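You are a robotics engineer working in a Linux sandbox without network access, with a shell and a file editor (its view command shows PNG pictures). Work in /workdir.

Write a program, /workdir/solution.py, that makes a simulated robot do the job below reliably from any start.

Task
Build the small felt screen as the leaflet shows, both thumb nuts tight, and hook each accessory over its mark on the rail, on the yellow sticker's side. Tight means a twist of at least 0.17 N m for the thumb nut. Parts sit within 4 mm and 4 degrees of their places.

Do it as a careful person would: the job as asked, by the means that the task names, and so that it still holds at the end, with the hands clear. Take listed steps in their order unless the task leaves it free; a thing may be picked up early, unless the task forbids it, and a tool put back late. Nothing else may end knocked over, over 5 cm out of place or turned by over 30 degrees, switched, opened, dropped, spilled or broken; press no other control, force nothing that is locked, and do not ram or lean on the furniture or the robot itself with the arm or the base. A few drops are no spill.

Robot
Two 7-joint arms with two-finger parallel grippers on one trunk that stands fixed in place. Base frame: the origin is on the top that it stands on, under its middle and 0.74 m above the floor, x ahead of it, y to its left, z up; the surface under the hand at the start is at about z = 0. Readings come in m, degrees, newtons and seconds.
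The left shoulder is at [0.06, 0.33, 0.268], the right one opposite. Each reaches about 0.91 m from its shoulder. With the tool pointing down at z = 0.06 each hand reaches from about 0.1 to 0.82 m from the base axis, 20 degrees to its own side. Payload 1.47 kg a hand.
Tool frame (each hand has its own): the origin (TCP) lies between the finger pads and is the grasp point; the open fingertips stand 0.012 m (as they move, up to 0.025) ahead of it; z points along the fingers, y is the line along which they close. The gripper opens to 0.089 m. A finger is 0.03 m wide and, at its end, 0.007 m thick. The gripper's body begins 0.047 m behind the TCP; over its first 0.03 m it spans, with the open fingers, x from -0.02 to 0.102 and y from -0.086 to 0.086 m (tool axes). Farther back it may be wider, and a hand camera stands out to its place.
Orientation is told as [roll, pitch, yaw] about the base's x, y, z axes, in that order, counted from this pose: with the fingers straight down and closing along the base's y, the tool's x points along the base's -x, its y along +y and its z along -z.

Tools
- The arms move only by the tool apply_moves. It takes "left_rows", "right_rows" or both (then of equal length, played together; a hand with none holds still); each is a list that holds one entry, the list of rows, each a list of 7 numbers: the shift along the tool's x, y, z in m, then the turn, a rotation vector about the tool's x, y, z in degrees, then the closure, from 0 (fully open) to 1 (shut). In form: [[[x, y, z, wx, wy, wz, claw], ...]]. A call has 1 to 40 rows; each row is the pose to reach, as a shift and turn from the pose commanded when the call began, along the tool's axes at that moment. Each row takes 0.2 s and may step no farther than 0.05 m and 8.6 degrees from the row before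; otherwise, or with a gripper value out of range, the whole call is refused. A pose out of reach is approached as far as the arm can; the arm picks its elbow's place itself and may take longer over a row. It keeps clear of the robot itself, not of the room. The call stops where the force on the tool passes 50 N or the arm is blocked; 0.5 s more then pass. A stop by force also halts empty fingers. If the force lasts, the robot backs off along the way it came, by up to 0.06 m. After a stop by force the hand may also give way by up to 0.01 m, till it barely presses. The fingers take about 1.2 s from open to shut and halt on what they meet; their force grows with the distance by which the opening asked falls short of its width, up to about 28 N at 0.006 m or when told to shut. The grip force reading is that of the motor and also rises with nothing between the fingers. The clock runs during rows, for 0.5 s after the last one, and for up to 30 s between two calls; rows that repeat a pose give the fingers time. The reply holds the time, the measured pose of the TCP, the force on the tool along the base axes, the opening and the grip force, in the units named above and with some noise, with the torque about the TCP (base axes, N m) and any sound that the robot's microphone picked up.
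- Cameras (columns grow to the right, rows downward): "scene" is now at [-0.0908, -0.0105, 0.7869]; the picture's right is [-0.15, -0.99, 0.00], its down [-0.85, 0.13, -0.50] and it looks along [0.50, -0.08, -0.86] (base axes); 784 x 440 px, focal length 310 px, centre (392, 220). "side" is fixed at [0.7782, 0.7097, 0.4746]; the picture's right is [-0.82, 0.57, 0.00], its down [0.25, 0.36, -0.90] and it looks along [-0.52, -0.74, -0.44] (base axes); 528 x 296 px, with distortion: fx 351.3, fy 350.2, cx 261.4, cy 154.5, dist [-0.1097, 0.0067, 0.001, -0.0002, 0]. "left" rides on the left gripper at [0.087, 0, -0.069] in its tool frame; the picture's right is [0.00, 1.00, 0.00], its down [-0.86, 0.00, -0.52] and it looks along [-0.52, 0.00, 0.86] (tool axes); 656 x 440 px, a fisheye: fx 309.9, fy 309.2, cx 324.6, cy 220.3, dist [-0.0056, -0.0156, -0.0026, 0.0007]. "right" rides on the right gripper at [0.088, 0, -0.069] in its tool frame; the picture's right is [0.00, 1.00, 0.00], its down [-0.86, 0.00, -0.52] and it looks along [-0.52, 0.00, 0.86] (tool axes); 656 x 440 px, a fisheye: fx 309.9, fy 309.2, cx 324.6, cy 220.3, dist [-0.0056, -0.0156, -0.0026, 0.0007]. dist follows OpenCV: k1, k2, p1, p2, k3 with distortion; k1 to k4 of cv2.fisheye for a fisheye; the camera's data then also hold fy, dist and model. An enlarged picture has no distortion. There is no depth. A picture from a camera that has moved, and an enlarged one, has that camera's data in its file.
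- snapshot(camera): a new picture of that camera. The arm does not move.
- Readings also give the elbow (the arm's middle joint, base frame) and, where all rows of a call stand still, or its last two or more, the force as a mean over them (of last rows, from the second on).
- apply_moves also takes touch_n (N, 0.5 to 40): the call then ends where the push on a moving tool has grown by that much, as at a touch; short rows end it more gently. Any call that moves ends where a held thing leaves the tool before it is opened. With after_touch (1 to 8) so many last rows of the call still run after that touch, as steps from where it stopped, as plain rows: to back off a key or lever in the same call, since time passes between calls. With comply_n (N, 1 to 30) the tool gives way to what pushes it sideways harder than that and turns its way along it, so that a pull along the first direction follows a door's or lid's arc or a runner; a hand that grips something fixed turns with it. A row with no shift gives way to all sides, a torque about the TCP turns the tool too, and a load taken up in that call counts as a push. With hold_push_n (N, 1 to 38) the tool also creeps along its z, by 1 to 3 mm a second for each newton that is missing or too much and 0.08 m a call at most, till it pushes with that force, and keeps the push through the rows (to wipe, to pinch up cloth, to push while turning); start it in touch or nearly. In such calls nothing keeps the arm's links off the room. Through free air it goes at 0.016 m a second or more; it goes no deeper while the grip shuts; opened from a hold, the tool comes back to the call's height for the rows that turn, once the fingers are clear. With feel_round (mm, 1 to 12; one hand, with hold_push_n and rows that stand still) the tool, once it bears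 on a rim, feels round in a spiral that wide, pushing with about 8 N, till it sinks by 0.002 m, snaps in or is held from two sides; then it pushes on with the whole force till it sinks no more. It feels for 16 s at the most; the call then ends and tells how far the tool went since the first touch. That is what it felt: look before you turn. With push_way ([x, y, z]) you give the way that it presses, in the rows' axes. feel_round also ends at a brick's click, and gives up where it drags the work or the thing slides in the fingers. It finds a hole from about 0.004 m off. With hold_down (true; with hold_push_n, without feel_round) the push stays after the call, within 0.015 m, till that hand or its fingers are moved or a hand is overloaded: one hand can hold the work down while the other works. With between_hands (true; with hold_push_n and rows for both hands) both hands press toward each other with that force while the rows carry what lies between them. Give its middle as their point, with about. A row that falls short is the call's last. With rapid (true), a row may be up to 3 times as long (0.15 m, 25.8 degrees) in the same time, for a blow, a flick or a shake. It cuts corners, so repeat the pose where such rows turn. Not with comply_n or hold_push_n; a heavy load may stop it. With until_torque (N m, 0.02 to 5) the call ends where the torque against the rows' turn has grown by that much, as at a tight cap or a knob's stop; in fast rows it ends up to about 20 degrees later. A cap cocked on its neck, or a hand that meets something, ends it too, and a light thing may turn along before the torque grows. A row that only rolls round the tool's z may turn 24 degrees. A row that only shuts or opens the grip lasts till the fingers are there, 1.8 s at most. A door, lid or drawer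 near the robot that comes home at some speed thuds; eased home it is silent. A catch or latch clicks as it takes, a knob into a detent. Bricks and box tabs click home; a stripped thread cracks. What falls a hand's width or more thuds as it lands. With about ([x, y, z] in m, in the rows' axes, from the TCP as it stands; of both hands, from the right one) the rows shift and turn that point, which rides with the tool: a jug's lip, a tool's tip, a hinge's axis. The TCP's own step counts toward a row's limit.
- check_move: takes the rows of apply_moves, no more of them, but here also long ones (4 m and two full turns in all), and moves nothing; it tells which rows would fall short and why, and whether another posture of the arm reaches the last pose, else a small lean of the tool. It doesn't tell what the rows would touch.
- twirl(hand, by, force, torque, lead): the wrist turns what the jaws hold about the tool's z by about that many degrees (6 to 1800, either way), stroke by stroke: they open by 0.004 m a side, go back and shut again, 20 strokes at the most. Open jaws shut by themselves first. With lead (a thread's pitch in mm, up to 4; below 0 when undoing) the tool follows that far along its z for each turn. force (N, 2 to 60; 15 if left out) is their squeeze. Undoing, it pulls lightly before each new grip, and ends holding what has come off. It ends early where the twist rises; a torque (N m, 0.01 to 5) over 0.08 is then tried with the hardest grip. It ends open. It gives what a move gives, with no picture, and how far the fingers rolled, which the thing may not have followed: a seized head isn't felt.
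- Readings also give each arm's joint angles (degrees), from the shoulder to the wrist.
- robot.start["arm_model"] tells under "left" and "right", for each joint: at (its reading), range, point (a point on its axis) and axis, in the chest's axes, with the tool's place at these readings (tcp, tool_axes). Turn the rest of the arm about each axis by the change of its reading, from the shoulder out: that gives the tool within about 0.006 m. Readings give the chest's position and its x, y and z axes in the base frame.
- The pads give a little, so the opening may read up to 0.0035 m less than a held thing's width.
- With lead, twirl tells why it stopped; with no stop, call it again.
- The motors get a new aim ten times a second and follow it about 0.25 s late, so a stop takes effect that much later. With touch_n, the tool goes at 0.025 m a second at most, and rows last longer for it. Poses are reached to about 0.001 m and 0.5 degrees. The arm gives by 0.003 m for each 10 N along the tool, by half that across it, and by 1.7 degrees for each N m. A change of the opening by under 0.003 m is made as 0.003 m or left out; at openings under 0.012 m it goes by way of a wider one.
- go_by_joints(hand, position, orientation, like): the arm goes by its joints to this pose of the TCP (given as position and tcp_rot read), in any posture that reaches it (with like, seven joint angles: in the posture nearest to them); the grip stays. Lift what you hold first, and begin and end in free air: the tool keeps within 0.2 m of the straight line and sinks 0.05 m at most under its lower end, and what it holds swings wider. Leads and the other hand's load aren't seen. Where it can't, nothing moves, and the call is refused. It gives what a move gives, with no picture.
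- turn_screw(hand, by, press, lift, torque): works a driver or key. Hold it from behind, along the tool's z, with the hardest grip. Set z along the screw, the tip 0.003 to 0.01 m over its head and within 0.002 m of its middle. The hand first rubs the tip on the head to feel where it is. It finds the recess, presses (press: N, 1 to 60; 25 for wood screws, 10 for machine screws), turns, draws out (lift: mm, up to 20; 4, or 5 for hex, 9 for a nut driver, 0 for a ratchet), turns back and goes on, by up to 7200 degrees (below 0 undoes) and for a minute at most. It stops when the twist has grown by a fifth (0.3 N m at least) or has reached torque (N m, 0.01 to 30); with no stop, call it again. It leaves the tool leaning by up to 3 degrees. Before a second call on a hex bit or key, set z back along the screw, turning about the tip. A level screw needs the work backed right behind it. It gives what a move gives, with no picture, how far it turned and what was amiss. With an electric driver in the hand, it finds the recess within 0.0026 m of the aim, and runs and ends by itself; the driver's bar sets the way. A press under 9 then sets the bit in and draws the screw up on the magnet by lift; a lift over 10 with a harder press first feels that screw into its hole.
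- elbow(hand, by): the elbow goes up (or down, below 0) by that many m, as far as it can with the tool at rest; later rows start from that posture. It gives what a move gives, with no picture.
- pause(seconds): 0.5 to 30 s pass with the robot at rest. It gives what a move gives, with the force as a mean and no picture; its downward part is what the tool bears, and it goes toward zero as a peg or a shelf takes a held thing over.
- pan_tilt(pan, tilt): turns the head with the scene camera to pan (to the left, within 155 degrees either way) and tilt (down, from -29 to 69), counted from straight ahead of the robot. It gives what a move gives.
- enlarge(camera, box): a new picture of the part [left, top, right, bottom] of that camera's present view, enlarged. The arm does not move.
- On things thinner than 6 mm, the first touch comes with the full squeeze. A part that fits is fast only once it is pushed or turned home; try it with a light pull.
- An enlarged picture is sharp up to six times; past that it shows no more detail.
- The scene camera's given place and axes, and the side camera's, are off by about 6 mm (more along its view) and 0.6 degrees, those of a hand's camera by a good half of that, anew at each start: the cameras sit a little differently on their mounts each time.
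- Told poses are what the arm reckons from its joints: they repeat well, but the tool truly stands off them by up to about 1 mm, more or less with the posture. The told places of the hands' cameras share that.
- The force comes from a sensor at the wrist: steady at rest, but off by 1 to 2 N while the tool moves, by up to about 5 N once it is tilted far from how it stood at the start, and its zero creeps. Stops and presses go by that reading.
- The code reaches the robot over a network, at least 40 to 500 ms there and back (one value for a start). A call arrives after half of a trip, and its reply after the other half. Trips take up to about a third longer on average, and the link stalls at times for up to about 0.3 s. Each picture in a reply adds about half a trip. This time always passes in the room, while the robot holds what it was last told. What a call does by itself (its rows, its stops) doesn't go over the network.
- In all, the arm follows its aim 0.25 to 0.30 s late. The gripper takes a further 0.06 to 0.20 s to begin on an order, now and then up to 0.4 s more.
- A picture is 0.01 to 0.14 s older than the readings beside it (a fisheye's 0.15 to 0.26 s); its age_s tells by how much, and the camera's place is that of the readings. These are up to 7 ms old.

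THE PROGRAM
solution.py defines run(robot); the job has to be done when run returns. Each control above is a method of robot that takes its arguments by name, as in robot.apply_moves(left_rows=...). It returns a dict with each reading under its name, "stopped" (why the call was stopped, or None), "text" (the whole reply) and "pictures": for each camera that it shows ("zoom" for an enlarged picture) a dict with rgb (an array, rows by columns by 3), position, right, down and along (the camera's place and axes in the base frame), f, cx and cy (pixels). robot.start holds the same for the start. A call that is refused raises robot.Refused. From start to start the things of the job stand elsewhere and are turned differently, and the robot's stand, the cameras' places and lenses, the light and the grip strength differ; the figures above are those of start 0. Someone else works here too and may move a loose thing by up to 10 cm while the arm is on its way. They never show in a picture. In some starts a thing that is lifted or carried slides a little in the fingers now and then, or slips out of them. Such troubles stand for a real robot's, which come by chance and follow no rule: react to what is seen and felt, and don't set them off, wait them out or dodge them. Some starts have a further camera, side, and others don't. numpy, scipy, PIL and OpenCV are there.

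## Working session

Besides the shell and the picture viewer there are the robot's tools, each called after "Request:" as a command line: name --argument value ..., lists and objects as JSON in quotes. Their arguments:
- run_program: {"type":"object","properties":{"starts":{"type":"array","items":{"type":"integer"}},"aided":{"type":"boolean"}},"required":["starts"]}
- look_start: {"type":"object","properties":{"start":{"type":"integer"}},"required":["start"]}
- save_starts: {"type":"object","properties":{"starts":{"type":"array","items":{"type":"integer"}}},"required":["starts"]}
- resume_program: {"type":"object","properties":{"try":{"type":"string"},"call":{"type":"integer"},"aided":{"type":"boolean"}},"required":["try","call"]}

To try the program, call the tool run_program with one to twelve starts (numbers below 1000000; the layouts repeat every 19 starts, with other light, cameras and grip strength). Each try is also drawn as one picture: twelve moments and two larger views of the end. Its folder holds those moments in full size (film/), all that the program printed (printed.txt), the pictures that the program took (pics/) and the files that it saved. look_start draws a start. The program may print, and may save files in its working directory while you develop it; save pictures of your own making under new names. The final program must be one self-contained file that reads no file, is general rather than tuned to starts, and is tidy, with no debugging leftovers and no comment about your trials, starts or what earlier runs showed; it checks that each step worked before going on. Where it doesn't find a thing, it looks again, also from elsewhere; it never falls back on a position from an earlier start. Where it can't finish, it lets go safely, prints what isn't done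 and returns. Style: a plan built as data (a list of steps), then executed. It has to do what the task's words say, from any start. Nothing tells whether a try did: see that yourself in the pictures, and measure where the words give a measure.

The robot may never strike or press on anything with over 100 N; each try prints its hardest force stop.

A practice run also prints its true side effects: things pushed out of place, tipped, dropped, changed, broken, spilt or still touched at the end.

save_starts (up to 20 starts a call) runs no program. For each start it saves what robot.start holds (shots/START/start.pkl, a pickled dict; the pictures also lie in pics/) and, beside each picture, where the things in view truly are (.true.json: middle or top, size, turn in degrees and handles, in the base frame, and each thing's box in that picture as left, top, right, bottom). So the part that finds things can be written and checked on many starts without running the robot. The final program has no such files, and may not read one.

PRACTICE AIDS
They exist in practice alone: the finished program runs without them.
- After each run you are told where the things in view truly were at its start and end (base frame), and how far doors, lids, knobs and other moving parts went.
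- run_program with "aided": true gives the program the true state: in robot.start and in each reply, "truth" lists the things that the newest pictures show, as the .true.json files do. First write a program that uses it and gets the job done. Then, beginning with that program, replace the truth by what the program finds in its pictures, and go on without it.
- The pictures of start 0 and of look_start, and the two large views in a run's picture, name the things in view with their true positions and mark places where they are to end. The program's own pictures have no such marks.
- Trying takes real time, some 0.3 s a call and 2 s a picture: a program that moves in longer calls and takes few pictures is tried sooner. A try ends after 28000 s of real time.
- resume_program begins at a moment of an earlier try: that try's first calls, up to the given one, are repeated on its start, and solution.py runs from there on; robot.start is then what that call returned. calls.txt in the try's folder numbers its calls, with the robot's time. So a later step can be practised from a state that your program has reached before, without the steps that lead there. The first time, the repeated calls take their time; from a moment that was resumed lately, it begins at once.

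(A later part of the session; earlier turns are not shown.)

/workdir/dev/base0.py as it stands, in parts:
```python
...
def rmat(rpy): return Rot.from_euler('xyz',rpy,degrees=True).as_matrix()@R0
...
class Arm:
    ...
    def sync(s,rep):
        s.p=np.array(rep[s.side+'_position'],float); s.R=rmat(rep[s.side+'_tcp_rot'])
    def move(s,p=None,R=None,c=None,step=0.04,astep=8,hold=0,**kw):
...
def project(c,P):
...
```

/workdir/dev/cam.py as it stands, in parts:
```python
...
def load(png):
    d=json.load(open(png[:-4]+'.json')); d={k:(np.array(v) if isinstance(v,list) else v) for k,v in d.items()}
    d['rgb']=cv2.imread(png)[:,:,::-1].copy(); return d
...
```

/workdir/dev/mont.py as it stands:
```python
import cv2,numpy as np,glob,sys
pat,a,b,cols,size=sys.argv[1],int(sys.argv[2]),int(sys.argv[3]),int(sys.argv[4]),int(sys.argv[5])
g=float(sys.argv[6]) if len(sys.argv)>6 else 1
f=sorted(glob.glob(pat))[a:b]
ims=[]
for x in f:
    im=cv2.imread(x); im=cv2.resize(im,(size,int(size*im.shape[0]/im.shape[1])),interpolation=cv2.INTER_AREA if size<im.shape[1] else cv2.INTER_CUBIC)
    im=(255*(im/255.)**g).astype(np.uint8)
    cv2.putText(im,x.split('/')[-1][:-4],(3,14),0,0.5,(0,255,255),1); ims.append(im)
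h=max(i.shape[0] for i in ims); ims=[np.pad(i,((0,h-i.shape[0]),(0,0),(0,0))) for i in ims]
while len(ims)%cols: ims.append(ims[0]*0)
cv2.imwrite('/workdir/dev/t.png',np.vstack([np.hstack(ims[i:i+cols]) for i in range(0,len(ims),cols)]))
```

View /workdir/dev/t.png

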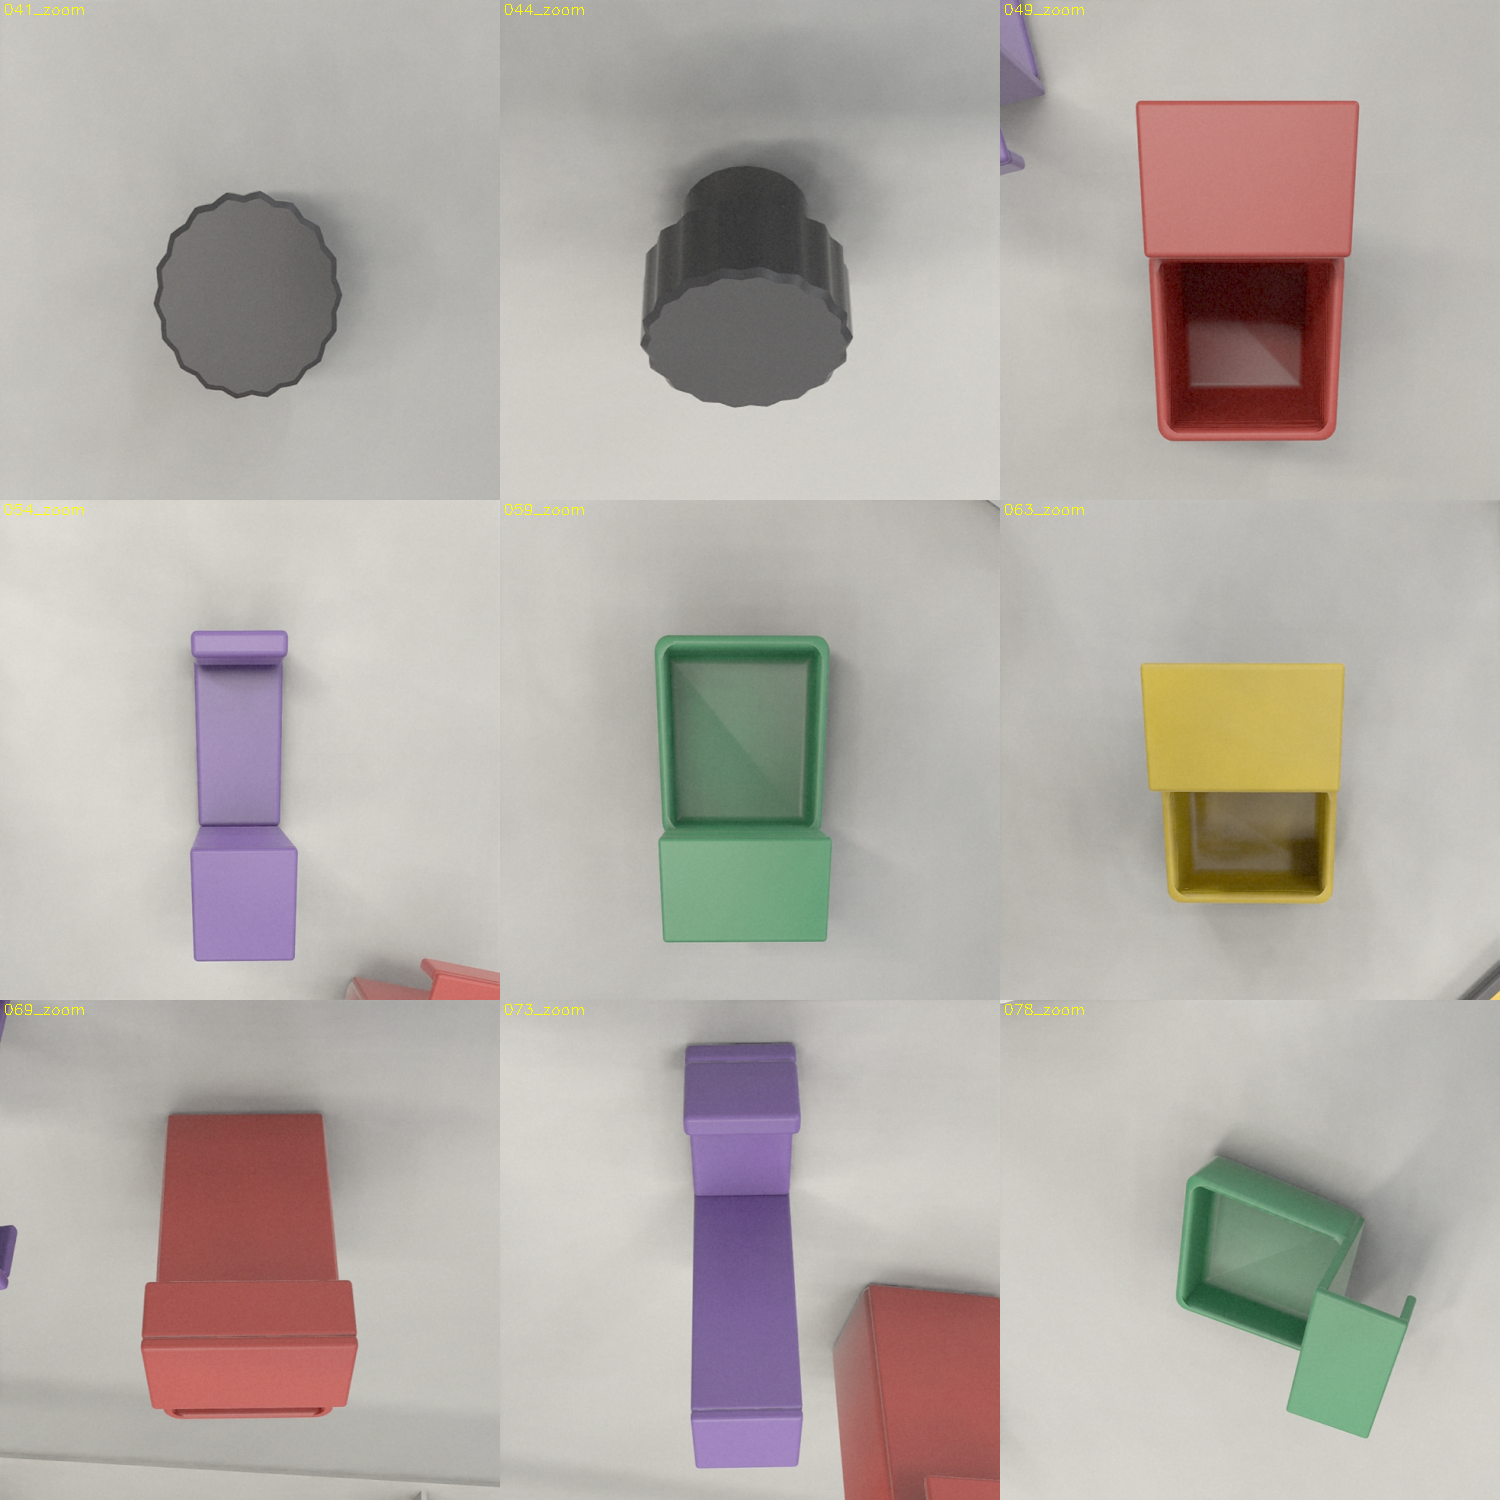

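```bash
cd /workdir
cat dev/base0.py > solution.py; cat >> solution.py <<'E'
def go(a,p,yaw,pitch=0):
    while abs(yaw-a.yaw)>120:
        a.yaw+=120*np.sign(yaw-a.yaw); a.move(None,rmat([0,0,a.yaw]))
    a.yaw=yaw
    R=Rot.from_euler('z',yaw,degrees=True).as_matrix()@rmat([0,pitch,0])
    rep=a.move(p,R,hold=2)
    if np.linalg.norm(np.array(rep[a.side+'_position'])-a.p)>0.003: print('SHORT',rep['text'][:200]); a.sync(rep)
    print(a.side,p,yaw,rep[a.side+'_position'],rep[a.side+'_tcp_rot'],rep[a.side+'_joint angles'],rep[a.side+'_elbow'],rep[a.side+'_force'])
def shot(a,*tg):
    c=a.r.snapshot(camera=a.side)['pictures'][a.side]
    for t,half in tg:
        u,v=project(c,t); h=half/np.linalg.norm(t-c['position'])*310
        a.r.enlarge(camera=a.side,box=[int(max(0,u-h)),int(max(0,v-h)),int(u+h),int(max(0,v-h)+2*h)])
def run(robot):
    L=Arm(robot,'left'); R=Arm(robot,'right'); L.yaw=R.yaw=0
    s1=np.array([0.32,-0.152,0.02]); s2=np.array([0.34,0.147,0.02]); f=np.array([.315,0,0.01])
    go(L,[0.25,0.55,0.35],60)
    go(R,[0.33,-0.05,0.30],0); shot(R,(f,0.2))
    go(R,[0.33,-0.05,0.30],-90); shot(R,(f,0.2))
    go(R,[0.28,-0.0,0.30],-180); shot(R,(f,0.2))
    go(R,[0.28,0.05,0.30],-270); shot(R,(f,0.2))
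    go(R,[0.32,-0.12,0.14],-270); shot(R,(s1,0.07))
    go(R,[0.28,-0.14,0.14],-180); shot(R,(s1,0.07))
    go(R,[0.32,-0.16,0.14],-90); shot(R,(s1,0.07))
    go(R,[0.34,-0.14,0.14],0); shot(R,(s1,0.07))
    go(R,[0.34,0.14,0.14],0); shot(R,(s2,0.07))
    go(R,[0.34,0.14,0.14],-90); shot(R,(s2,0.07))
    go(R,[0.30,0.14,0.14],-180); shot(R,(s2,0.07))
    go(R,[0.30,-0.1,0.30],-180)
    po=np.array([0.437,-0.419,0.16])
    go(R,[0.437,-0.419,0.26],-160); shot(R,(po,0.07))
    go(R,[0.437,-0.419,0.26],-250); shot(R,(po,0.07))
    go(R,[0.437,-0.419,0.26],-70); shot(R,(po,0.07))
    go(R,[0.42,-0.36,0.22],-70,-30); shot(R,(po,0.07))
    go(R,[0.30,-0.55,0.35],-60)
    go(L,[0.33,0.05,0.30],0); shot(L,(f,0.2))
    go(L,[0.33,0.05,0.30],90); shot(L,(f,0.2))
    go(L,[0.28,-0.0,0.30],180); shot(L,(f,0.2))
    go(L,[0.28,-0.05,0.30],270); shot(L,(f,0.2))
    go(L,[0.34,0.14,0.14],270); shot(L,(s2,0.07))
    go(L,[0.30,0.14,0.14],180); shot(L,(s2,0.07))
    go(L,[0.34,0.14,0.14],90); shot(L,(s2,0.07))
    go(L,[0.34,0.14,0.14],0); shot(L,(s2,0.07))
    for t,y in (([0.16, 0.014, 0.034],38),([0.216, 0.302, 0.027],118),([0.507, 0.272, 0.037],111),([0.554, 0.354, 0.047],100)):
        t=np.array(t); d=np.array([np.cos(np.radians(y)),np.sin(np.radians(y)),0])
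        go(L,list(t+[0,0,0.16]),y)
        go(L,list(t-d*0.09+[0,0,0.07]),y,-30); shot(L,(t,0.065))
        go(L,list(t+[0,0,0.16]),y)
    go(L,[0.25,0.55,0.35],60)
    robot.snapshot(camera='scene')
    robot.enlarge(camera='scene',box=[190,100,590,330])
E
```

```text
(no output)
```

Request:
run_program --starts '[0]'

```text
start 0: the program ran to its end; ended at 125 s after 96 calls; force stops 0; side effects: none; picture: runs/005_start0/film.png
truly, at the start (base frame, m): screen foot middle [0.315, -0.002, 0.016], turned -94.0 degrees; grooved post middle [0.405, -0.431, 0.101], turned -70.0 degrees; grooved post middle [0.47, -0.407, 0.101], turned -70.0 degrees; grey felt panel middle [0.376, -0.324, 0.045], turned 0.0 degrees; blue felt panel middle [0.376, -0.276, 0.045], turned 0.0 degrees; top rail middle [0.411, -0.08, 0.007], turned -89.0 degrees; pen cup middle [0.554, 0.354, 0.047], turned 100.0 degrees; card pocket middle [0.16, 0.014, 0.034], turned 38.0 degrees; clip dish middle [0.216, 0.302, 0.027], turned -62.0 degrees; headset hook middle [0.507, 0.272, 0.037], turned -69.0 degrees; thumb nut middle [0.167, 0.129, 0.011], turned 93.0 degrees; thumb nut middle [0.331, 0.391, 0.011], turned 13.0 degrees; leaflet middle [0.592, -0.033, 0.133], turned -88.0 degrees; panel holder middle [0.376, -0.3, 0.014], turned -90.0 degrees; post holder middle [0.437, -0.419, 0.014], turned -70.0 degrees
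truly, at the end (base frame, m): screen foot middle [0.315, -0.002, 0.016], turned -94.0 degrees; grooved post middle [0.405, -0.431, 0.101], turned -70.0 degrees; grooved post middle [0.47, -0.407, 0.101], turned -70.0 degrees; grey felt panel middle [0.376, -0.324, 0.045], turned 0.0 degrees; blue felt panel middle [0.376, -0.276, 0.045], turned 0.0 degrees; top rail middle [0.411, -0.08, 0.007], turned -89.0 degrees; pen cup middle [0.554, 0.354, 0.047], turned 100.0 degrees; card pocket middle [0.16, 0.014, 0.034], turned 38.0 degrees; clip dish middle [0.216, 0.302, 0.027], turned -62.0 degrees; headset hook middle [0.507, 0.272, 0.037], turned -69.0 degrees; thumb nut middle [0.167, 0.129, 0.011], turned 93.0 degrees; thumb nut middle [0.331, 0.391, 0.011], turned 13.0 degrees; post holder middle [0.437, -0.419, 0.014], turned -70.0 degrees; panel holder middle [0.376, -0.3, 0.014], turned -90.0 degrees
[np.float64(0.08907903217539503), np.float64(-0.04140953277930925), np.float64(0.10400000000000001)] 38 [0.089, -0.0414, 0.1037] [-0.1, -30.1, 38.2] [93.3, 8.7, 4.0, 128.7, -23.2, 66.9, -30.6] [0.0511, 0.234, 0.5501] [1.4, 2.0, -0.6]
left [np.float64(0.16), np.float64(0.014), np.float64(0.194)] 38 [0.1603, 0.0139, 0.1938] [-0.2, 0.1, 37.9] [87.5, -26.0, -14.1, 147.0, -7.2, 58.3, -63.6] [0.0689, 0.413, 0.554] [0.0, 0.2, 0.2]
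left [np.float64(0.216), np.float64(0.302), np.float64(0.187)] 118 [0.2163, 0.3021, 0.1866] [0.0, -0.1, 118.2] [36.9, -78.2, -20.8, 170.1, -20.4, 87.6, -28.4] [-0.15, 0.5112, 0.3759] [-0.1, -0.3, 0.1]
left [np.float64(0.25825244065073016), np.float64(0.22253471664269658), np.float64(0.097)] 118 [0.2581, 0.2223, 0.0969] [0.2, -30.2, 117.9] [52.5, -11.4, -13.5, 152.2, -14.4, 68.1, -13.2] [0.0652, 0.3439, 0.565] [-0.1, 0.4, 0.8]
left [np.float64(0.216), np.float64(0.302), np.float64(0.187)] 118 [0.216, 0.3021, 0.1866] [-0.1, 0.0, 117.9] [37.6, -78.6, -21.2, 170.1, -20.9, 87.8, -28.1] [-0.1479, 0.5139, 0.3741] [-0.2, -0.1, -0.1]
left [np.float64(0.507), np.float64(0.272), np.float64(0.197)] 111 [0.5073, 0.2721, 0.1969] [-0.1, -0.1, 111.1] [65.7, -3.0, -57.6, 124.1, -3.1, 57.5, -59.1] [0.106, 0.336, 0.5619] [-0.1, 0.0, 0.1]
left [np.float64(0.5392531154590771), np.float64(0.18797776161525187), np.float64(0.10700000000000001)] 111 [0.5388, 0.1886, 0.1067] [0.1, -29.7, 110.9] [63.6, 40.1, -47.8, 97.4, 6.2, 73.7, -53.5] [0.1908, 0.1541, 0.4699] [0.1, 0.6, 0.7]
left [np.float64(0.507), np.float64(0.272), np.float64(0.197)] 111 [0.507, 0.2721, 0.1966] [-0.2, 0.0, 110.9] [68.8, -3.5, -60.6, 124.3, -3.7, 57.3, -58.9] [0.1049, 0.339, 0.562] [-0.2, -0.3, -0.1]
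left [np.float64(0.554), np.float64(0.354), np.float64(0.20700000000000002)] 100 [0.5542, 0.3541, 0.2066] [0.0, 0.0, 99.9] [56.1, 12.0, -62.6, 113.3, 12.1, 61.6, -91.9] [0.146, 0.286, 0.5499] [-0.1, -0.3, 0.0]
left [np.float64(0.5696283359900238), np.float64(0.26536730222890126), np.float64(0.117)] 100 [0.5699, 0.2652, 0.1167] [0.0, -30.1, 100.1] [65.0, 40.8, -57.0, 103.5, 6.2, 64.1, -71.4] [0.19, 0.1549, 0.4712] [0.1, 1.3, 0.3]
left [np.float64(0.554), np.float64(0.354), np.float64(0.20700000000000002)] 100 [0.5537, 0.354, 0.2069] [-0.2, 0.1, 100.0] [57.1, 12.1, -63.7, 113.5, 12.4, 61.4, -92.0] [0.145, 0.2849, 0.5501] [0.0, 0.2, -0.1]
left [0.25, 0.55, 0.35] 60 [0.2504, 0.5498, 0.3496] [0.1, -0.1, 60.1] [30.5, -62.9, -40.2, 125.2, -37.1, 107.0, -122.9] [-0.1319, 0.4822, 0.437] [0.2, 0.0, 0.1]
```

```bash
cd /workdir; cat runs/005_start0/printed.txt | sed 's/np.float64//g' | python3 -c "
import sys,re
for l in sys.stdin: print(re.sub(r'\((-?\d\.\d{1,3})\d*\)',r'\1',l).strip())"
```

```text
left [0.25, 0.55, 0.35] 60 [0.2493, 0.5502, 0.3505] [-0.1, 0.1, 60.0] [31.2, -63.6, -40.3, 125.0, -37.4, 107.7, -122.6] [-0.1319, 0.4859, 0.434] [-0.2, -0.5, 0.5]
right [0.33, -0.05, 0.3] 0 [0.3301, -0.0504, 0.2997] [-0.1, 0.0, 0.0] [52.8, -17.6, -5.9, 122.9, -1.9, 74.6, -132.3] [0.041, -0.364, 0.563] [0.0, 0.0, 0.1]
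right [0.33, -0.05, 0.3] -90 [0.33, -0.05, 0.2999] [-0.1, -0.1, -90.0] [40.2, -17.5, 5.1, 122.8, 1.6, 74.7, -45.4] [0.0279, -0.3508, 0.5631] [-0.1, -0.1, 0.3]
right [0.28, -0.0, 0.3] -180 [0.2802, -0.0001, 0.2999] [0.0, -0.1, 179.9] [30.8, -17.4, 22.1, 121.4, 6.8, 74.9, 50.3] [0.015, -0.334, 0.5622] [0.2, 0.0, -0.1]
right [0.28, 0.05, 0.3] -270 [0.2799, 0.05, 0.2998] [0.1, 0.2, 90.0] [20.4, -9.6, 36.5, 113.3, 5.9, 74.7, 145.0] [0.0421, -0.3028, 0.564] [0.1, -0.2, 0.0]
right [0.32, -0.12, 0.14] -270 [0.32, -0.1207, 0.1403] [0.1, 0.2, 90.1] [18.1, -20.3, 20.9, 151.4, 9.4, 48.2, 121.4] [0.001, -0.3289, 0.5601] [0.0, 0.0, 0.0]
right [0.28, -0.14, 0.14] -180 [0.2797, -0.1406, 0.1399] [0.0, 0.0, 179.9] [36.8, -29.3, 4.2, 159.5, 2.7, 49.7, 38.8] [-0.0207, -0.385, 0.5489] [0.0, -0.1, -0.2]
right [0.32, -0.16, 0.14] -90 [0.32, -0.1606, 0.1401] [-0.1, 0.0, -90.1] [48.8, -25.2, -16.1, 155.8, -8.9, 49.0, -49.7] [0.0189, -0.3987, 0.555] [-0.1, -0.2, -0.1]
right [0.34, -0.14, 0.14] 0 [0.3396, -0.1401, 0.1398] [-0.1, 0.0, 0.1] [66.8, -21.4, -32.7, 150.6, -15.3, 48.8, -133.8] [0.06, -0.4023, 0.557] [-0.1, 0.2, -0.1]
right [0.34, 0.14, 0.14] 0 [0.3395, 0.1402, 0.1395] [-0.1, 0.0, 0.0] [81.0, 21.6, -24.2, 106.0, 10.6, 54.8, -128.0] [0.1051, -0.1831, 0.5228] [-0.3, 0.1, 0.0]
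right [0.34, 0.14, 0.14] -90 [0.34, 0.1394, 0.1395] [0.0, 0.2, -89.9] [91.7, 23.9, -36.7, 106.2, 17.3, 55.4, -42.7] [0.087, -0.1719, 0.5189] [-0.1, -0.1, -0.1]
right [0.3, 0.14, 0.14] -180 [0.3, 0.1402, 0.1405] [0.0, 0.0, 179.9] [112.2, 26.8, -55.4, 110.0, 26.3, 56.9, 44.9] [0.0401, -0.1672, 0.5159] [0.1, -0.3, -0.1]
right [0.3, -0.1, 0.3] -180 [0.3, -0.1, 0.3] [0.0, 0.0, 179.9] [104.4, -44.3, -43.4, 130.2, -28.7, 85.7, 72.8] [0.1391, -0.4928, 0.5038] [0.1, -0.2, -0.1]
right [0.437, -0.419, 0.26] -160 [0.4369, -0.4193, 0.26] [0.1, 0.1, -160.3] [84.4, -72.4, -59.0, 123.2, -57.6, 104.2, 16.9] [0.0781, -0.604, 0.382] [0.0, 0.0, -0.3]
right [0.437, -0.419, 0.26] -250 [0.4368, -0.4191, 0.2601] [0.3, 0.1, 110.1] [73.7, -55.5, -61.6, 124.8, -46.5, 90.2, 97.3] [0.04, -0.5611, 0.4549] [0.1, 0.2, 0.0]
right [0.437, -0.419, 0.26] -70 [0.4367, -0.419, 0.2595] [0.1, 0.1, -69.9] [93.8, -86.0, -53.9, 121.7, -65.4, 117.5, -67.1] [0.1219, -0.6169, 0.319] [0.1, 0.0, 0.2]
right [0.42, -0.36, 0.22] -70 [0.4196, -0.3608, 0.2209] [-0.2, -30.1, -69.7] [99.8, -73.0, -57.6, 140.6, -76.6, 116.9, -49.4] [0.1501, -0.5901, 0.381] [-0.4, 0.2, -0.1]
right [0.3, -0.55, 0.35] -60 [0.2999, -0.5499, 0.3499] [0.0, 0.1, -59.9] [77.7, -89.4, -34.4, 115.2, -57.3, 137.8, -92.0] [0.0269, -0.622, 0.3149] [0.0, -0.2, 0.0]
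left [0.33, 0.05, 0.3] 0 [0.33, 0.0498, 0.3001] [0.0, -0.1, 0.0] [69.7, -18.8, -20.3, 122.8, -6.7, 75.0, -127.8] [0.0609, 0.3809, 0.5609] [0.0, 0.1, 0.0]
left [0.33, 0.05, 0.3] 90 [0.3306, 0.0502, 0.3002] [0.1, -0.1, 90.0] [57.5, -17.6, -10.0, 122.6, -3.1, 74.9, -41.3] [0.0471, 0.368, 0.5629] [-0.2, -0.1, 0.0]
left [0.28, -0.0, 0.3] 180 [0.2799, -0.0001, 0.2997] [-0.1, 0.0, -179.9] [50.7, -15.9, 5.0, 121.5, 1.4, 74.5, 55.2] [0.037, 0.35, 0.5641] [-0.1, -0.1, 0.2]
left [0.28, -0.05, 0.3] 270 [0.2806, -0.0501, 0.2999] [-0.1, 0.1, -90.1] [41.7, -8.0, 16.9, 113.4, 2.4, 74.4, 147.7] [0.0569, 0.3131, 0.565] [-0.3, 0.1, 0.0]
left [0.34, 0.14, 0.14] 270 [0.34, 0.1404, 0.14] [-0.1, 0.1, -90.2] [33.3, -18.2, 0.8, 150.9, 0.3, 47.3, 123.7] [0.025, 0.3519, 0.563] [-0.1, -0.2, 0.3]
left [0.3, 0.14, 0.14] 180 [0.3, 0.1401, 0.1402] [0.0, 0.0, -179.9] [49.0, -25.8, -11.0, 156.7, -6.3, 48.8, 43.5] [0.0139, 0.3979, 0.554] [0.3, -0.1, 0.0]
left [0.34, 0.14, 0.14] 90 [0.3407, 0.1398, 0.1401] [0.1, -0.1, 90.1] [66.1, -21.0, -32.0, 150.4, -14.7, 48.7, -44.2] [0.06, 0.399, 0.558] [0.2, 0.3, 0.1]
left [0.34, 0.14, 0.14] 0 [0.34, 0.1401, 0.14] [-0.1, -0.2, 0.0] [81.2, -26.2, -46.8, 150.2, -24.6, 51.0, -126.5] [0.0831, 0.432, 0.547] [0.0, -0.1, 0.4]
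left [0.16, 0.014, 0.194] 38 [0.1599, 0.0141, 0.1942] [0.0, -0.1, 38.0] [87.4, -25.8, -13.9, 146.8, -7.1, 58.7, -63.5] [0.0689, 0.412, 0.554] [-0.2, -0.1, -0.1]
left [0.089, -0.041, 0.104] 38 [0.089, -0.0414, 0.1037] [-0.1, -30.1, 38.2] [93.3, 8.7, 4.0, 128.7, -23.2, 66.9, -30.6] [0.0511, 0.234, 0.5501] [1.4, 2.0, -0.6]
left [0.16, 0.014, 0.194] 38 [0.1603, 0.0139, 0.1938] [-0.2, 0.1, 37.9] [87.5, -26.0, -14.1, 147.0, -7.2, 58.3, -63.6] [0.0689, 0.413, 0.554] [0.0, 0.2, 0.2]
left [0.216, 0.302, 0.187] 118 [0.2163, 0.3021, 0.1866] [0.0, -0.1, 118.2] [36.9, -78.2, -20.8, 170.1, -20.4, 87.6, -28.4] [-0.15, 0.5112, 0.3759] [-0.1, -0.3, 0.1]
left [0.258, 0.222, 0.097] 118 [0.2581, 0.2223, 0.0969] [0.2, -30.2, 117.9] [52.5, -11.4, -13.5, 152.2, -14.4, 68.1, -13.2] [0.0652, 0.3439, 0.565] [-0.1, 0.4, 0.8]
left [0.216, 0.302, 0.187] 118 [0.216, 0.3021, 0.1866] [-0.1, 0.0, 117.9] [37.6, -78.6, -21.2, 170.1, -20.9, 87.8, -28.1] [-0.1479, 0.5139, 0.3741] [-0.2, -0.1, -0.1]
left [0.507, 0.272, 0.197] 111 [0.5073, 0.2721, 0.1969] [-0.1, -0.1, 111.1] [65.7, -3.0, -57.6, 124.1, -3.1, 57.5, -59.1] [0.106, 0.336, 0.5619] [-0.1, 0.0, 0.1]
left [0.539, 0.187, 0.107] 111 [0.5388, 0.1886, 0.1067] [0.1, -29.7, 110.9] [63.6, 40.1, -47.8, 97.4, 6.2, 73.7, -53.5] [0.1908, 0.1541, 0.4699] [0.1, 0.6, 0.7]
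left [0.507, 0.272, 0.197] 111 [0.507, 0.2721, 0.1966] [-0.2, 0.0, 110.9] [68.8, -3.5, -60.6, 124.3, -3.7, 57.3, -58.9] [0.1049, 0.339, 0.562] [-0.2, -0.3, -0.1]
left [0.554, 0.354, 0.207] 100 [0.5542, 0.3541, 0.2066] [0.0, 0.0, 99.9] [56.1, 12.0, -62.6, 113.3, 12.1, 61.6, -91.9] [0.146, 0.286, 0.5499] [-0.1, -0.3, 0.0]
left [0.569, 0.265, 0.117] 100 [0.5699, 0.2652, 0.1167] [0.0, -30.1, 100.1] [65.0, 40.8, -57.0, 103.5, 6.2, 64.1, -71.4] [0.19, 0.1549, 0.4712] [0.1, 1.3, 0.3]
left [0.554, 0.354, 0.207] 100 [0.5537, 0.354, 0.2069] [-0.2, 0.1, 100.0] [57.1, 12.1, -63.7, 113.5, 12.4, 61.4, -92.0] [0.145, 0.2849, 0.5501] [0.0, 0.2, -0.1]
left [0.25, 0.55, 0.35] 60 [0.2504, 0.5498, 0.3496] [0.1, -0.1, 60.1] [30.5, -62.9, -40.2, 125.2, -37.1, 107.0, -122.9] [-0.1319, 0.4822, 0.437] [0.2, 0.0, 0.1]
```

```bash
cd /workdir; cat > dev/vis.py <<'E'
import numpy as np, cv2, json, glob
from scipy.spatial.transform import Rotation as Rot
from scipy.optimize import least_squares
from cam import load
def rv(v): return cv2.Rodrigues(np.asarray(v,float))[0]
class Pic:
    def __init__(s,d,half=0.5):
        s.rgb=d['rgb'].astype(np.float32); s.d=d
        s.p=np.array(d['position'],float); U,_,V=np.linalg.svd(np.array([d['right'],d['down'],d['along']]).T); s.R=U@V
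        s.f=np.array([d['f'],d.get('fy',d['f'])]); s.c=np.array([d['cx'],d['cy']])-half
        s.k=d['dist'] if d.get('model')=='fisheye' else None
        s.m=np.zeros(6)
    def pose(s,m=None):
        m=s.m if m is None else m
        return s.p+s.R@m[:3], s.R@rv(m[3:])
    def project(s,P,m=None):
        p,R=s.pose(m); q=(P-p)@R
        if s.k is None: return q[...,:2]/np.maximum(q[...,2:],1e-3)*s.f+s.c
        r=np.hypot(q[...,0],q[...,1])+1e-12; th=np.arctan2(r,q[...,2]); t2=th*th; k=s.k
        td=th*(1+t2*(k[0]+t2*(k[1]+t2*(k[2]+t2*k[3]))))
        return q[...,:2]*(td/r)[...,None]*s.f+s.c
    def at(s,uv,img=None):
        uv=uv.astype(np.float32)
        return cv2.remap(s.rgb if img is None else img,uv[...,0],uv[...,1],cv2.INTER_LINEAR)
    def plane(s,o,ex,ey,xr,yr,res):
        xs=np.arange(xr[0],xr[1],res); ys=np.arange(yr[0],yr[1],res)
        return s.at(s.project(np.array(o)+xs[None,:,None]*np.array(ex)+ys[:,None,None]*np.array(ey)))
def box_edges(lo,hi,n,which='all'):
    P=[];T=[]
    for a in range(3):
        b,c=[i for i in range(3) if i!=a]
        for vb in(lo[b],hi[b]):
            for vc in(lo[c],hi[c]):
                if which=='top' and not(a!=2 and vc==hi[2]): continue
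                t=(np.arange(n[a])+1)/(n[a]+1); p=np.zeros((n[a],3)); p[:,a]=lo[a]+t*(hi[a]-lo[a]); p[:,b]=vb; p[:,c]=vc
                P.append(p); T.append(np.tile(np.eye(3)[a],(n[a],1)))
    return np.vstack(P),np.vstack(T)
def hidden(P,eye,boxes,shrink=2e-4):
    d=eye-P; d=np.where(abs(d)<1e-9,1e-9,d); h=np.zeros(len(P),bool)
    for lo,hi in boxes:
        a=(np.array(lo)+shrink-P)/d; b=(np.array(hi)-shrink-P)/d
        t0=np.minimum(a,b).max(1); t1=np.maximum(a,b).min(1)
        h|=(t0<t1)&(t1>0)&(t0<1)
    return h
def pose6(v): return np.array(v[:3]), Rot.from_euler('xyz',v[3:6]).as_matrix()
def search(pic,P,T,r,thr=2.0):
    uv=pic.project(P); t=pic.project(P+T*1e-4)-uv; t/=np.linalg.norm(t,axis=1,keepdims=True)+1e-12; n=t[:,::-1]*[1,-1]
    s=np.arange(-r-2,r+2.01,0.5)
    prof=sum(pic.at(uv[:,None]+s[None,:,None]*n[:,None]+k*t[:,None],pic.g) for k in(-2,-1,0,1,2))/5
    g=np.linalg.norm(prof[:,2:]-prof[:,:-2],axis=2); s=s[1:-1]
    w=g*np.exp(-0.5*(s/r)**2); i=np.clip(w.argmax(1),1,len(s)-2); j=np.arange(len(P))
    for _ in range(2): i=np.clip(i+np.array([-1,0,1])[np.stack([g[j,i-1],g[j,i],g[j,i+1]]).argmax(0)],1,len(s)-2)
    a,b,c=g[j,i-1],g[j,i],g[j,i+1]; off=s[i]+0.5*np.clip(0.5*(a-c)/np.minimum(a-2*b+c,-1e-6),-1,1)
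    h,wd=pic.rgb.shape[:2]
    ok=(b>thr)&(abs(off)<r)&(uv[:,0]>r+3)&(uv[:,0]<wd-r-4)&(uv[:,1]>r+3)&(uv[:,1]<h-r-4)
    return uv+off[:,None]*n,n,ok
def fit(x0,prior,scene,pics,radii=(8,5,3,2,1.2,.8,.6),verbose=True):
    """x0: dict name->value. scene(x) -> list of (pos,R,P,T,boxes) ; mounts in x as cam+'0..5'"""
    keys=list(prior); x=dict(x0)
    for p in pics: p.g=cv2.GaussianBlur(np.sqrt(p.rgb+4)*16,(0,0),0.8)
    mount=lambda x,p:np.array([x.get(p.cam+str(i),0) for i in range(6)])
    for rad in radii:
        obs=[]; objs=scene(x)
        for p in pics:
            p.m=mount(x,p)
            for k,(o,R,P,T,B) in enumerate(objs):
                if k not in p.sees: continue
                eye=(p.pose()[0]-o)@R; vis=np.where(~hidden(P,eye,B))[0]
                W=o+P[vis]@R.T; sc=p.f[0]/np.linalg.norm(W.mean(0)-p.p)
                q,n,ok=search(p,W,T[vis]@R.T,max(1.5,rad*1e-3*sc))
                obs.append((p,k,vis[ok],q[ok],n[ok],sc))
        def res(v,pri=True):
            y=dict(x); y.update(zip(keys,v)); objs=scene(y)
            r=[((p.project(objs[k][0]+objs[k][2][i]@objs[k][1].T,mount(y,p))-q)*n).sum(1)/sc*1e3/(0.15*rad**.7) for p,k,i,q,n,sc in obs]
            if not pri: return r
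            return np.concatenate(r+[[(y[k]-x0[k])/prior[k] for k in keys]])
        sol=least_squares(res,[x[k] for k in keys],x_scale=[prior[k] for k in keys],loss='cauchy',max_nfev=15,diff_step=None)
        x.update(zip(keys,sol.x))
    for p in pics: p.m=mount(x,p)
    if verbose: print('resid mm',[(len(r),round(float(np.median(abs(r))*0.15*rad**.7),2)) for r in res(sol.x,False) if len(r)])
    return x
def draw(p,objs,gamma=.6):
    im=(255*(p.rgb/255)**gamma).astype(np.uint8)[:,:,::-1].copy()
    for o,R,P,T,B in objs:
        vis=~hidden(P,(p.pose()[0]-o)@R,B)
        for u in p.project(o+P[vis]@R.T):
            if abs(u).max()<3000: cv2.circle(im,(int(u[0]*16),int(u[1]*16)),12,(0,0,255),-1,cv2.LINE_AA,4)
    return im
def zooms(run):
    fs=sorted(glob.glob(f'/workdir/runs/{run}/pics/*.png')); out=[]; cam=None
    for f in fs:
        n=f.split('_')[-1][:-4]
        if n=='zoom':
            p=Pic(load(f)); p.cam=cam; p.name=f[-12:-4]; p.full=last; out.append(p)
        else: cam=n; last=f
    return out
E
cat > dev/g1.py <<'E'
from vis import *
Z=zooms('005_start0')
print([(i,p.name,p.cam,round(p.f[0])) for i,p in enumerate(Z)])
def scene(x):
    B=[([-x['L'],-x['W'],0],[x['L'],x['W'],x['t']])]; E=[box_edges(*B[0],(60,25,0))]
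    for sx in(-1,1):
        c=np.array([sx*x['sx'],x['sy'],0]); a,b,w=x['a'],x['b'],x['w']
        E+=[box_edges(c+[-a,-b,x['t']],c+[a,b,x['h']],(8,8,0),'top'),box_edges(c+[-a-w,-b-w,x['t']],c+[a+w,b+w,x['h']],(8,8,4))]
        B+=[(c+[-a-w,-b-w,0],c+[-a,b+w,x['h']]),(c+[a,-b-w,0],c+[a+w,b+w,x['h']]),(c+[-a-w,-b-w,0],c+[a+w,-b,x['h']]),(c+[-a-w,b,0],c+[a+w,b+w,x['h']])]
    E+=[box_edges([-x['kx'],x['k0'],x['t']],[x['kx'],x['k1'],x['t']+3e-4],(12,4,0),'top')]
    return [(*pose6([x['x'],x['y'],x['z'],0,0,x['yaw']]),np.vstack([e[0] for e in E]),np.vstack([e[1] for e in E]),B)]
x=dict(L=.175,W=.0525,t=.008,sx=.15,sy=.0125,a=.0135,b=.0105,w=.004,h=.032,kx=.03,k0=-.05,k1=-.035,x=.315,y=-.002,z=0,yaw=np.radians(-94))
pr={k:.002 for k in x if k not in('L','W','h')}; pr['yaw']=.02; pr['z']=1e-5
for c in('left','right'):
    for i in range(6): x[c+str(i)]=0; pr[c+str(i)]=.004 if i<3 else .006
P=Z[:11]+Z[15:23]
for p in P: p.sees=[0]
x=fit(x,pr,scene,P,(8,5,4,3,2,2,1.2,.8,.6))
print({k:round(float(v)*1e3,2) for k,v in x.items()})
json.dump(x,open('g1.json','w'))
cv2.imwrite('t.png',np.hstack([draw(Z[i],scene(x)) for i in(1,6)]))
E
cd dev; time python3 g1.py
```

```text
[(0, '004_zoom', 'right', 400), (1, '008_zoom', 'right', 405), (2, '011_zoom', 'right', 411), (3, '015_zoom', 'right', 401), (4, '018_zoom', 'right', 758), (5, '022_zoom', 'right', 725), (6, '025_zoom', 'right', 837), (7, '029_zoom', 'right', 792), (8, '032_zoom', 'right', 862), (9, '036_zoom', 'right', 839), (10, '039_zoom', 'right', 730), (11, '044_zoom', 'right', 795), (12, '048_zoom', 'right', 794), (13, '053_zoom', 'right', 785), (14, '056_zoom', 'right', 768), (15, '061_zoom', 'left', 403), (16, '065_zoom', 'left', 409), (17, '068_zoom', 'left', 411), (18, '072_zoom', 'left', 402), (19, '075_zoom', 'left',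 843), (20, '079_zoom', 'left', 722), (21, '082_zoom', 'left', 893), (22, '086_zoom', 'left', 865), (23, '090_zoom', 'left', 1006), (24, '097_zoom', 'left', 1006), (25, '103_zoom', 'left', 1006), (26, '109_zoom', 'left', 1006), (27, '114_zoom', 'scene', 593)]
resid mm [(428, 0.31), (237, 0.6), (304, 0.35), (238, 0.41), (132, 0.16), (130, 0.23), (128, 0.12), (111, 0.18), (84, 0.23), (85, 0.27), (105, 0.31), (434, 0.27), (256, 0.18), (429, 0.14), (297, 0.17), (156, 0.15), (154, 0.11), (121, 0.08), (142, 0.17)]
{'L': 175.0, 'W': 52.5, 't': 9.2, 'sx': 150.26, 'sy': 12.6, 'a': 13.61, 'b': 10.83, 'w': 3.21, 'h': 32.0, 'kx': 30.3, 'k0': -52.55, 'k1': -32.88, 'x': 315.5, 'y': -2.18, 'z': 0.0, 'yaw': -1643.93, 'left0': 0.09, 'left1': -0.58, 'left2': 1.02, 'left3': 6.3, 'left4': 6.91, 'left5': 0.06, 'right0': -1.92, 'right1': 5.74, 'right2': 3.42, 'right3': -3.23, 'right4': 1.01, 'right5': -0.81}
real	0m5.544s
user	0m9.702s
sys	0m0.287s
```

View /workdir/dev/t.png

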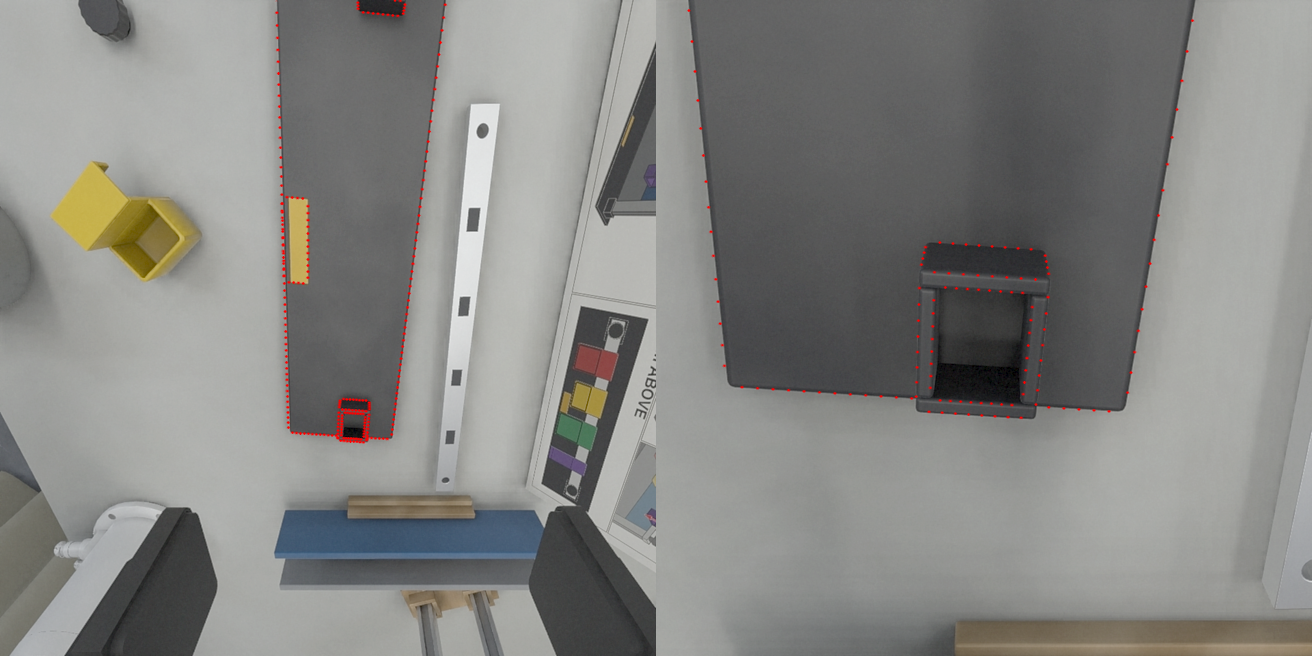

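```bash
cd /workdir/dev; cat > g2.py <<'E'
from vis import *
Z=zooms('005_start0'); Y=zooms('004_start0')
x=json.load(open('g1.json'))
for p in Z+Y: p.m=np.array([x.get(p.cam+str(i),0) for i in range(6)])
def grid(p,o,yaw,xr,yr,res=1e-4,gamma=.6,vert=False,step=.005):
    a=np.radians(yaw); ex=np.array([np.cos(a),np.sin(a),0]); ey=np.array([np.sin(a),-np.cos(a),0])
    if vert: ey=np.array([0,0,-1.])
    im=p.plane(o,ex,ey,xr,yr,res); im=(255*(im.clip(0,255)/255)**gamma).astype(np.uint8)[:,:,::-1].copy()
    for v in np.arange(np.ceil(xr[0]/step),xr[1]/step):
        for w in np.arange(np.ceil(yr[0]/step),yr[1]/step):
            u=(int(round((v*step-xr[0])/res)),int(round((w*step-yr[0])/res))); cv2.circle(im,u,3 if v==0 and w==0 else 1,(255,0,0) if (v%2 or w%2) else (0,0,255),-1)
    return im
if __name__=='__main__':
    yaw=np.degrees(x['yaw']); o,R=pose6([x['x'],x['y'],0,0,0,x['yaw']])
    s=o+R@[.15,.0125,.032]; r=(-.025,.025)
    ims=[grid(Y[0],s,yaw,r,r,gamma=.45),grid(Y[4],[.4045,-.431,.16],-70,r,r),grid(Y[2],[.411+.15*np.cos(np.radians(-89)),-.23,.014],-89,r,r)]
    ims2=[grid(Y[9],[.331,.391,.022],0,r,r),grid(Z[13],[.4045,-.431,.19],-70,r,r),grid(Z[13],[.4045,-.431,.16],-70,r,r)]
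    cv2.imwrite('t.png',np.vstack([np.hstack(ims),np.hstack(ims2)]))
E
python3 g2.py
```

```text
(no output)
```

View /workdir/dev/t.png

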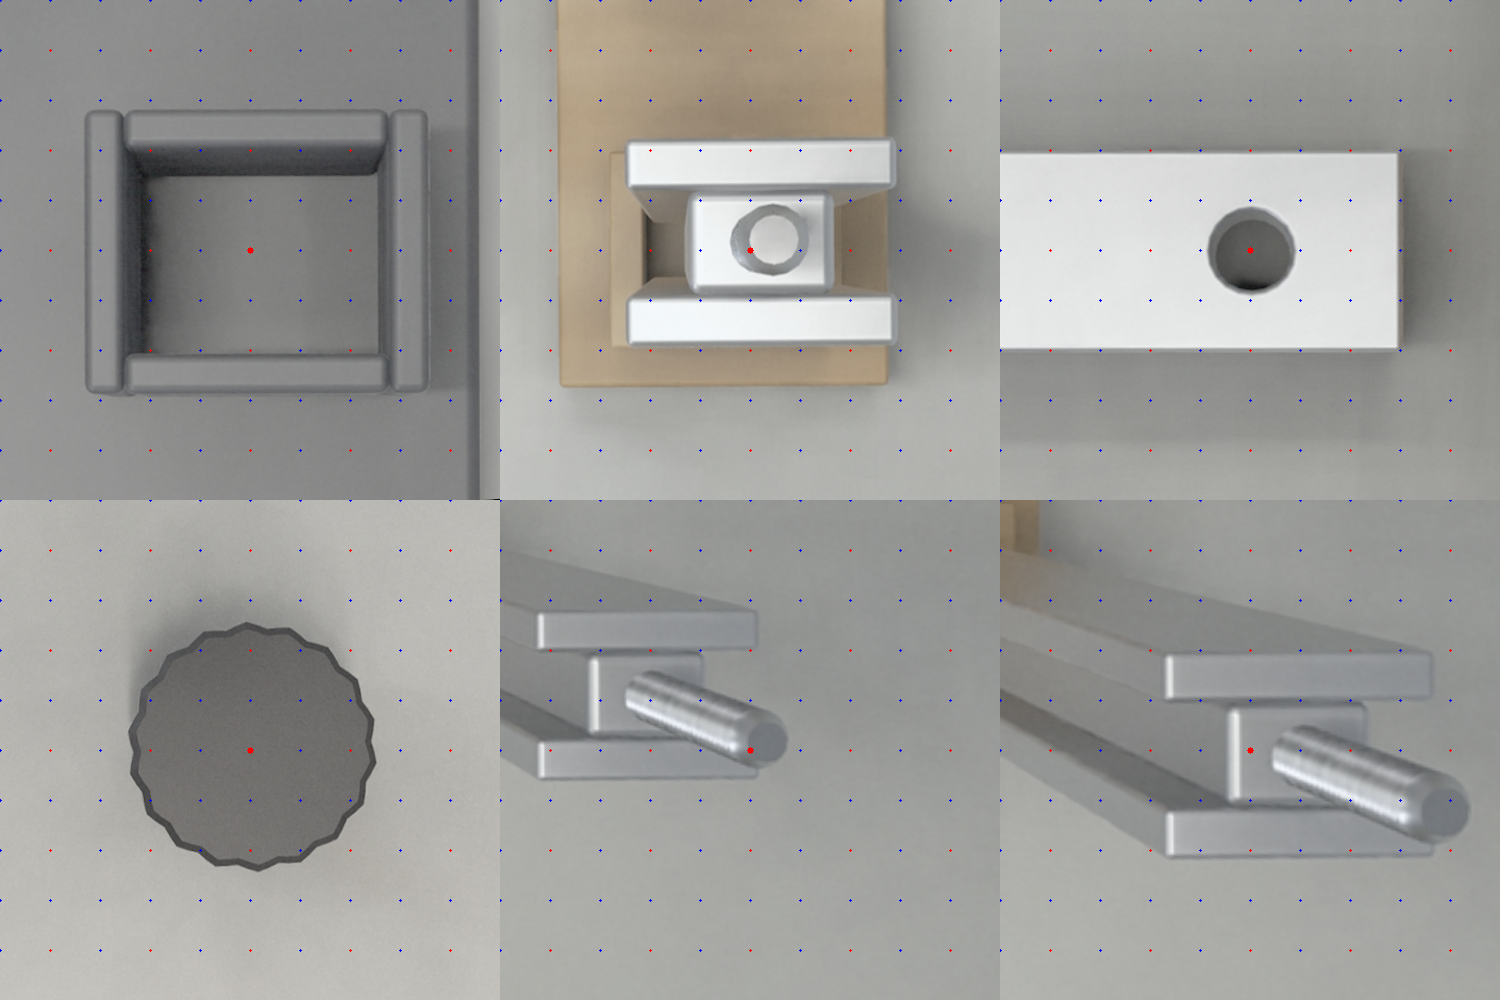

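```bash
cd /workdir/dev; cat > g3.py <<'E'
from g2 import *
A=[([0.16, 0.014],38,.025),([0.216, 0.302],-62,.024),([0.507, 0.272],-69,.013),([0.554, 0.354],100,.023)]
V=[38,118,111,100]
ims=[]
for i,((c,yaw,hw),v) in enumerate(zip(A,V)):
    d=np.array([np.cos(np.radians(v)),np.sin(np.radians(v)),0])
    ims.append(grid(Z[23+i],np.array([*c,0])-d*hw,yaw+90,(-.045,.045),(-.1,.005),res=1.25e-4,vert=True))
cv2.imwrite('t.png',np.vstack([np.hstack(ims[:2])[200:],np.hstack(ims[2:])]))
E
python3 g3.py
```

```text
(no output)
```

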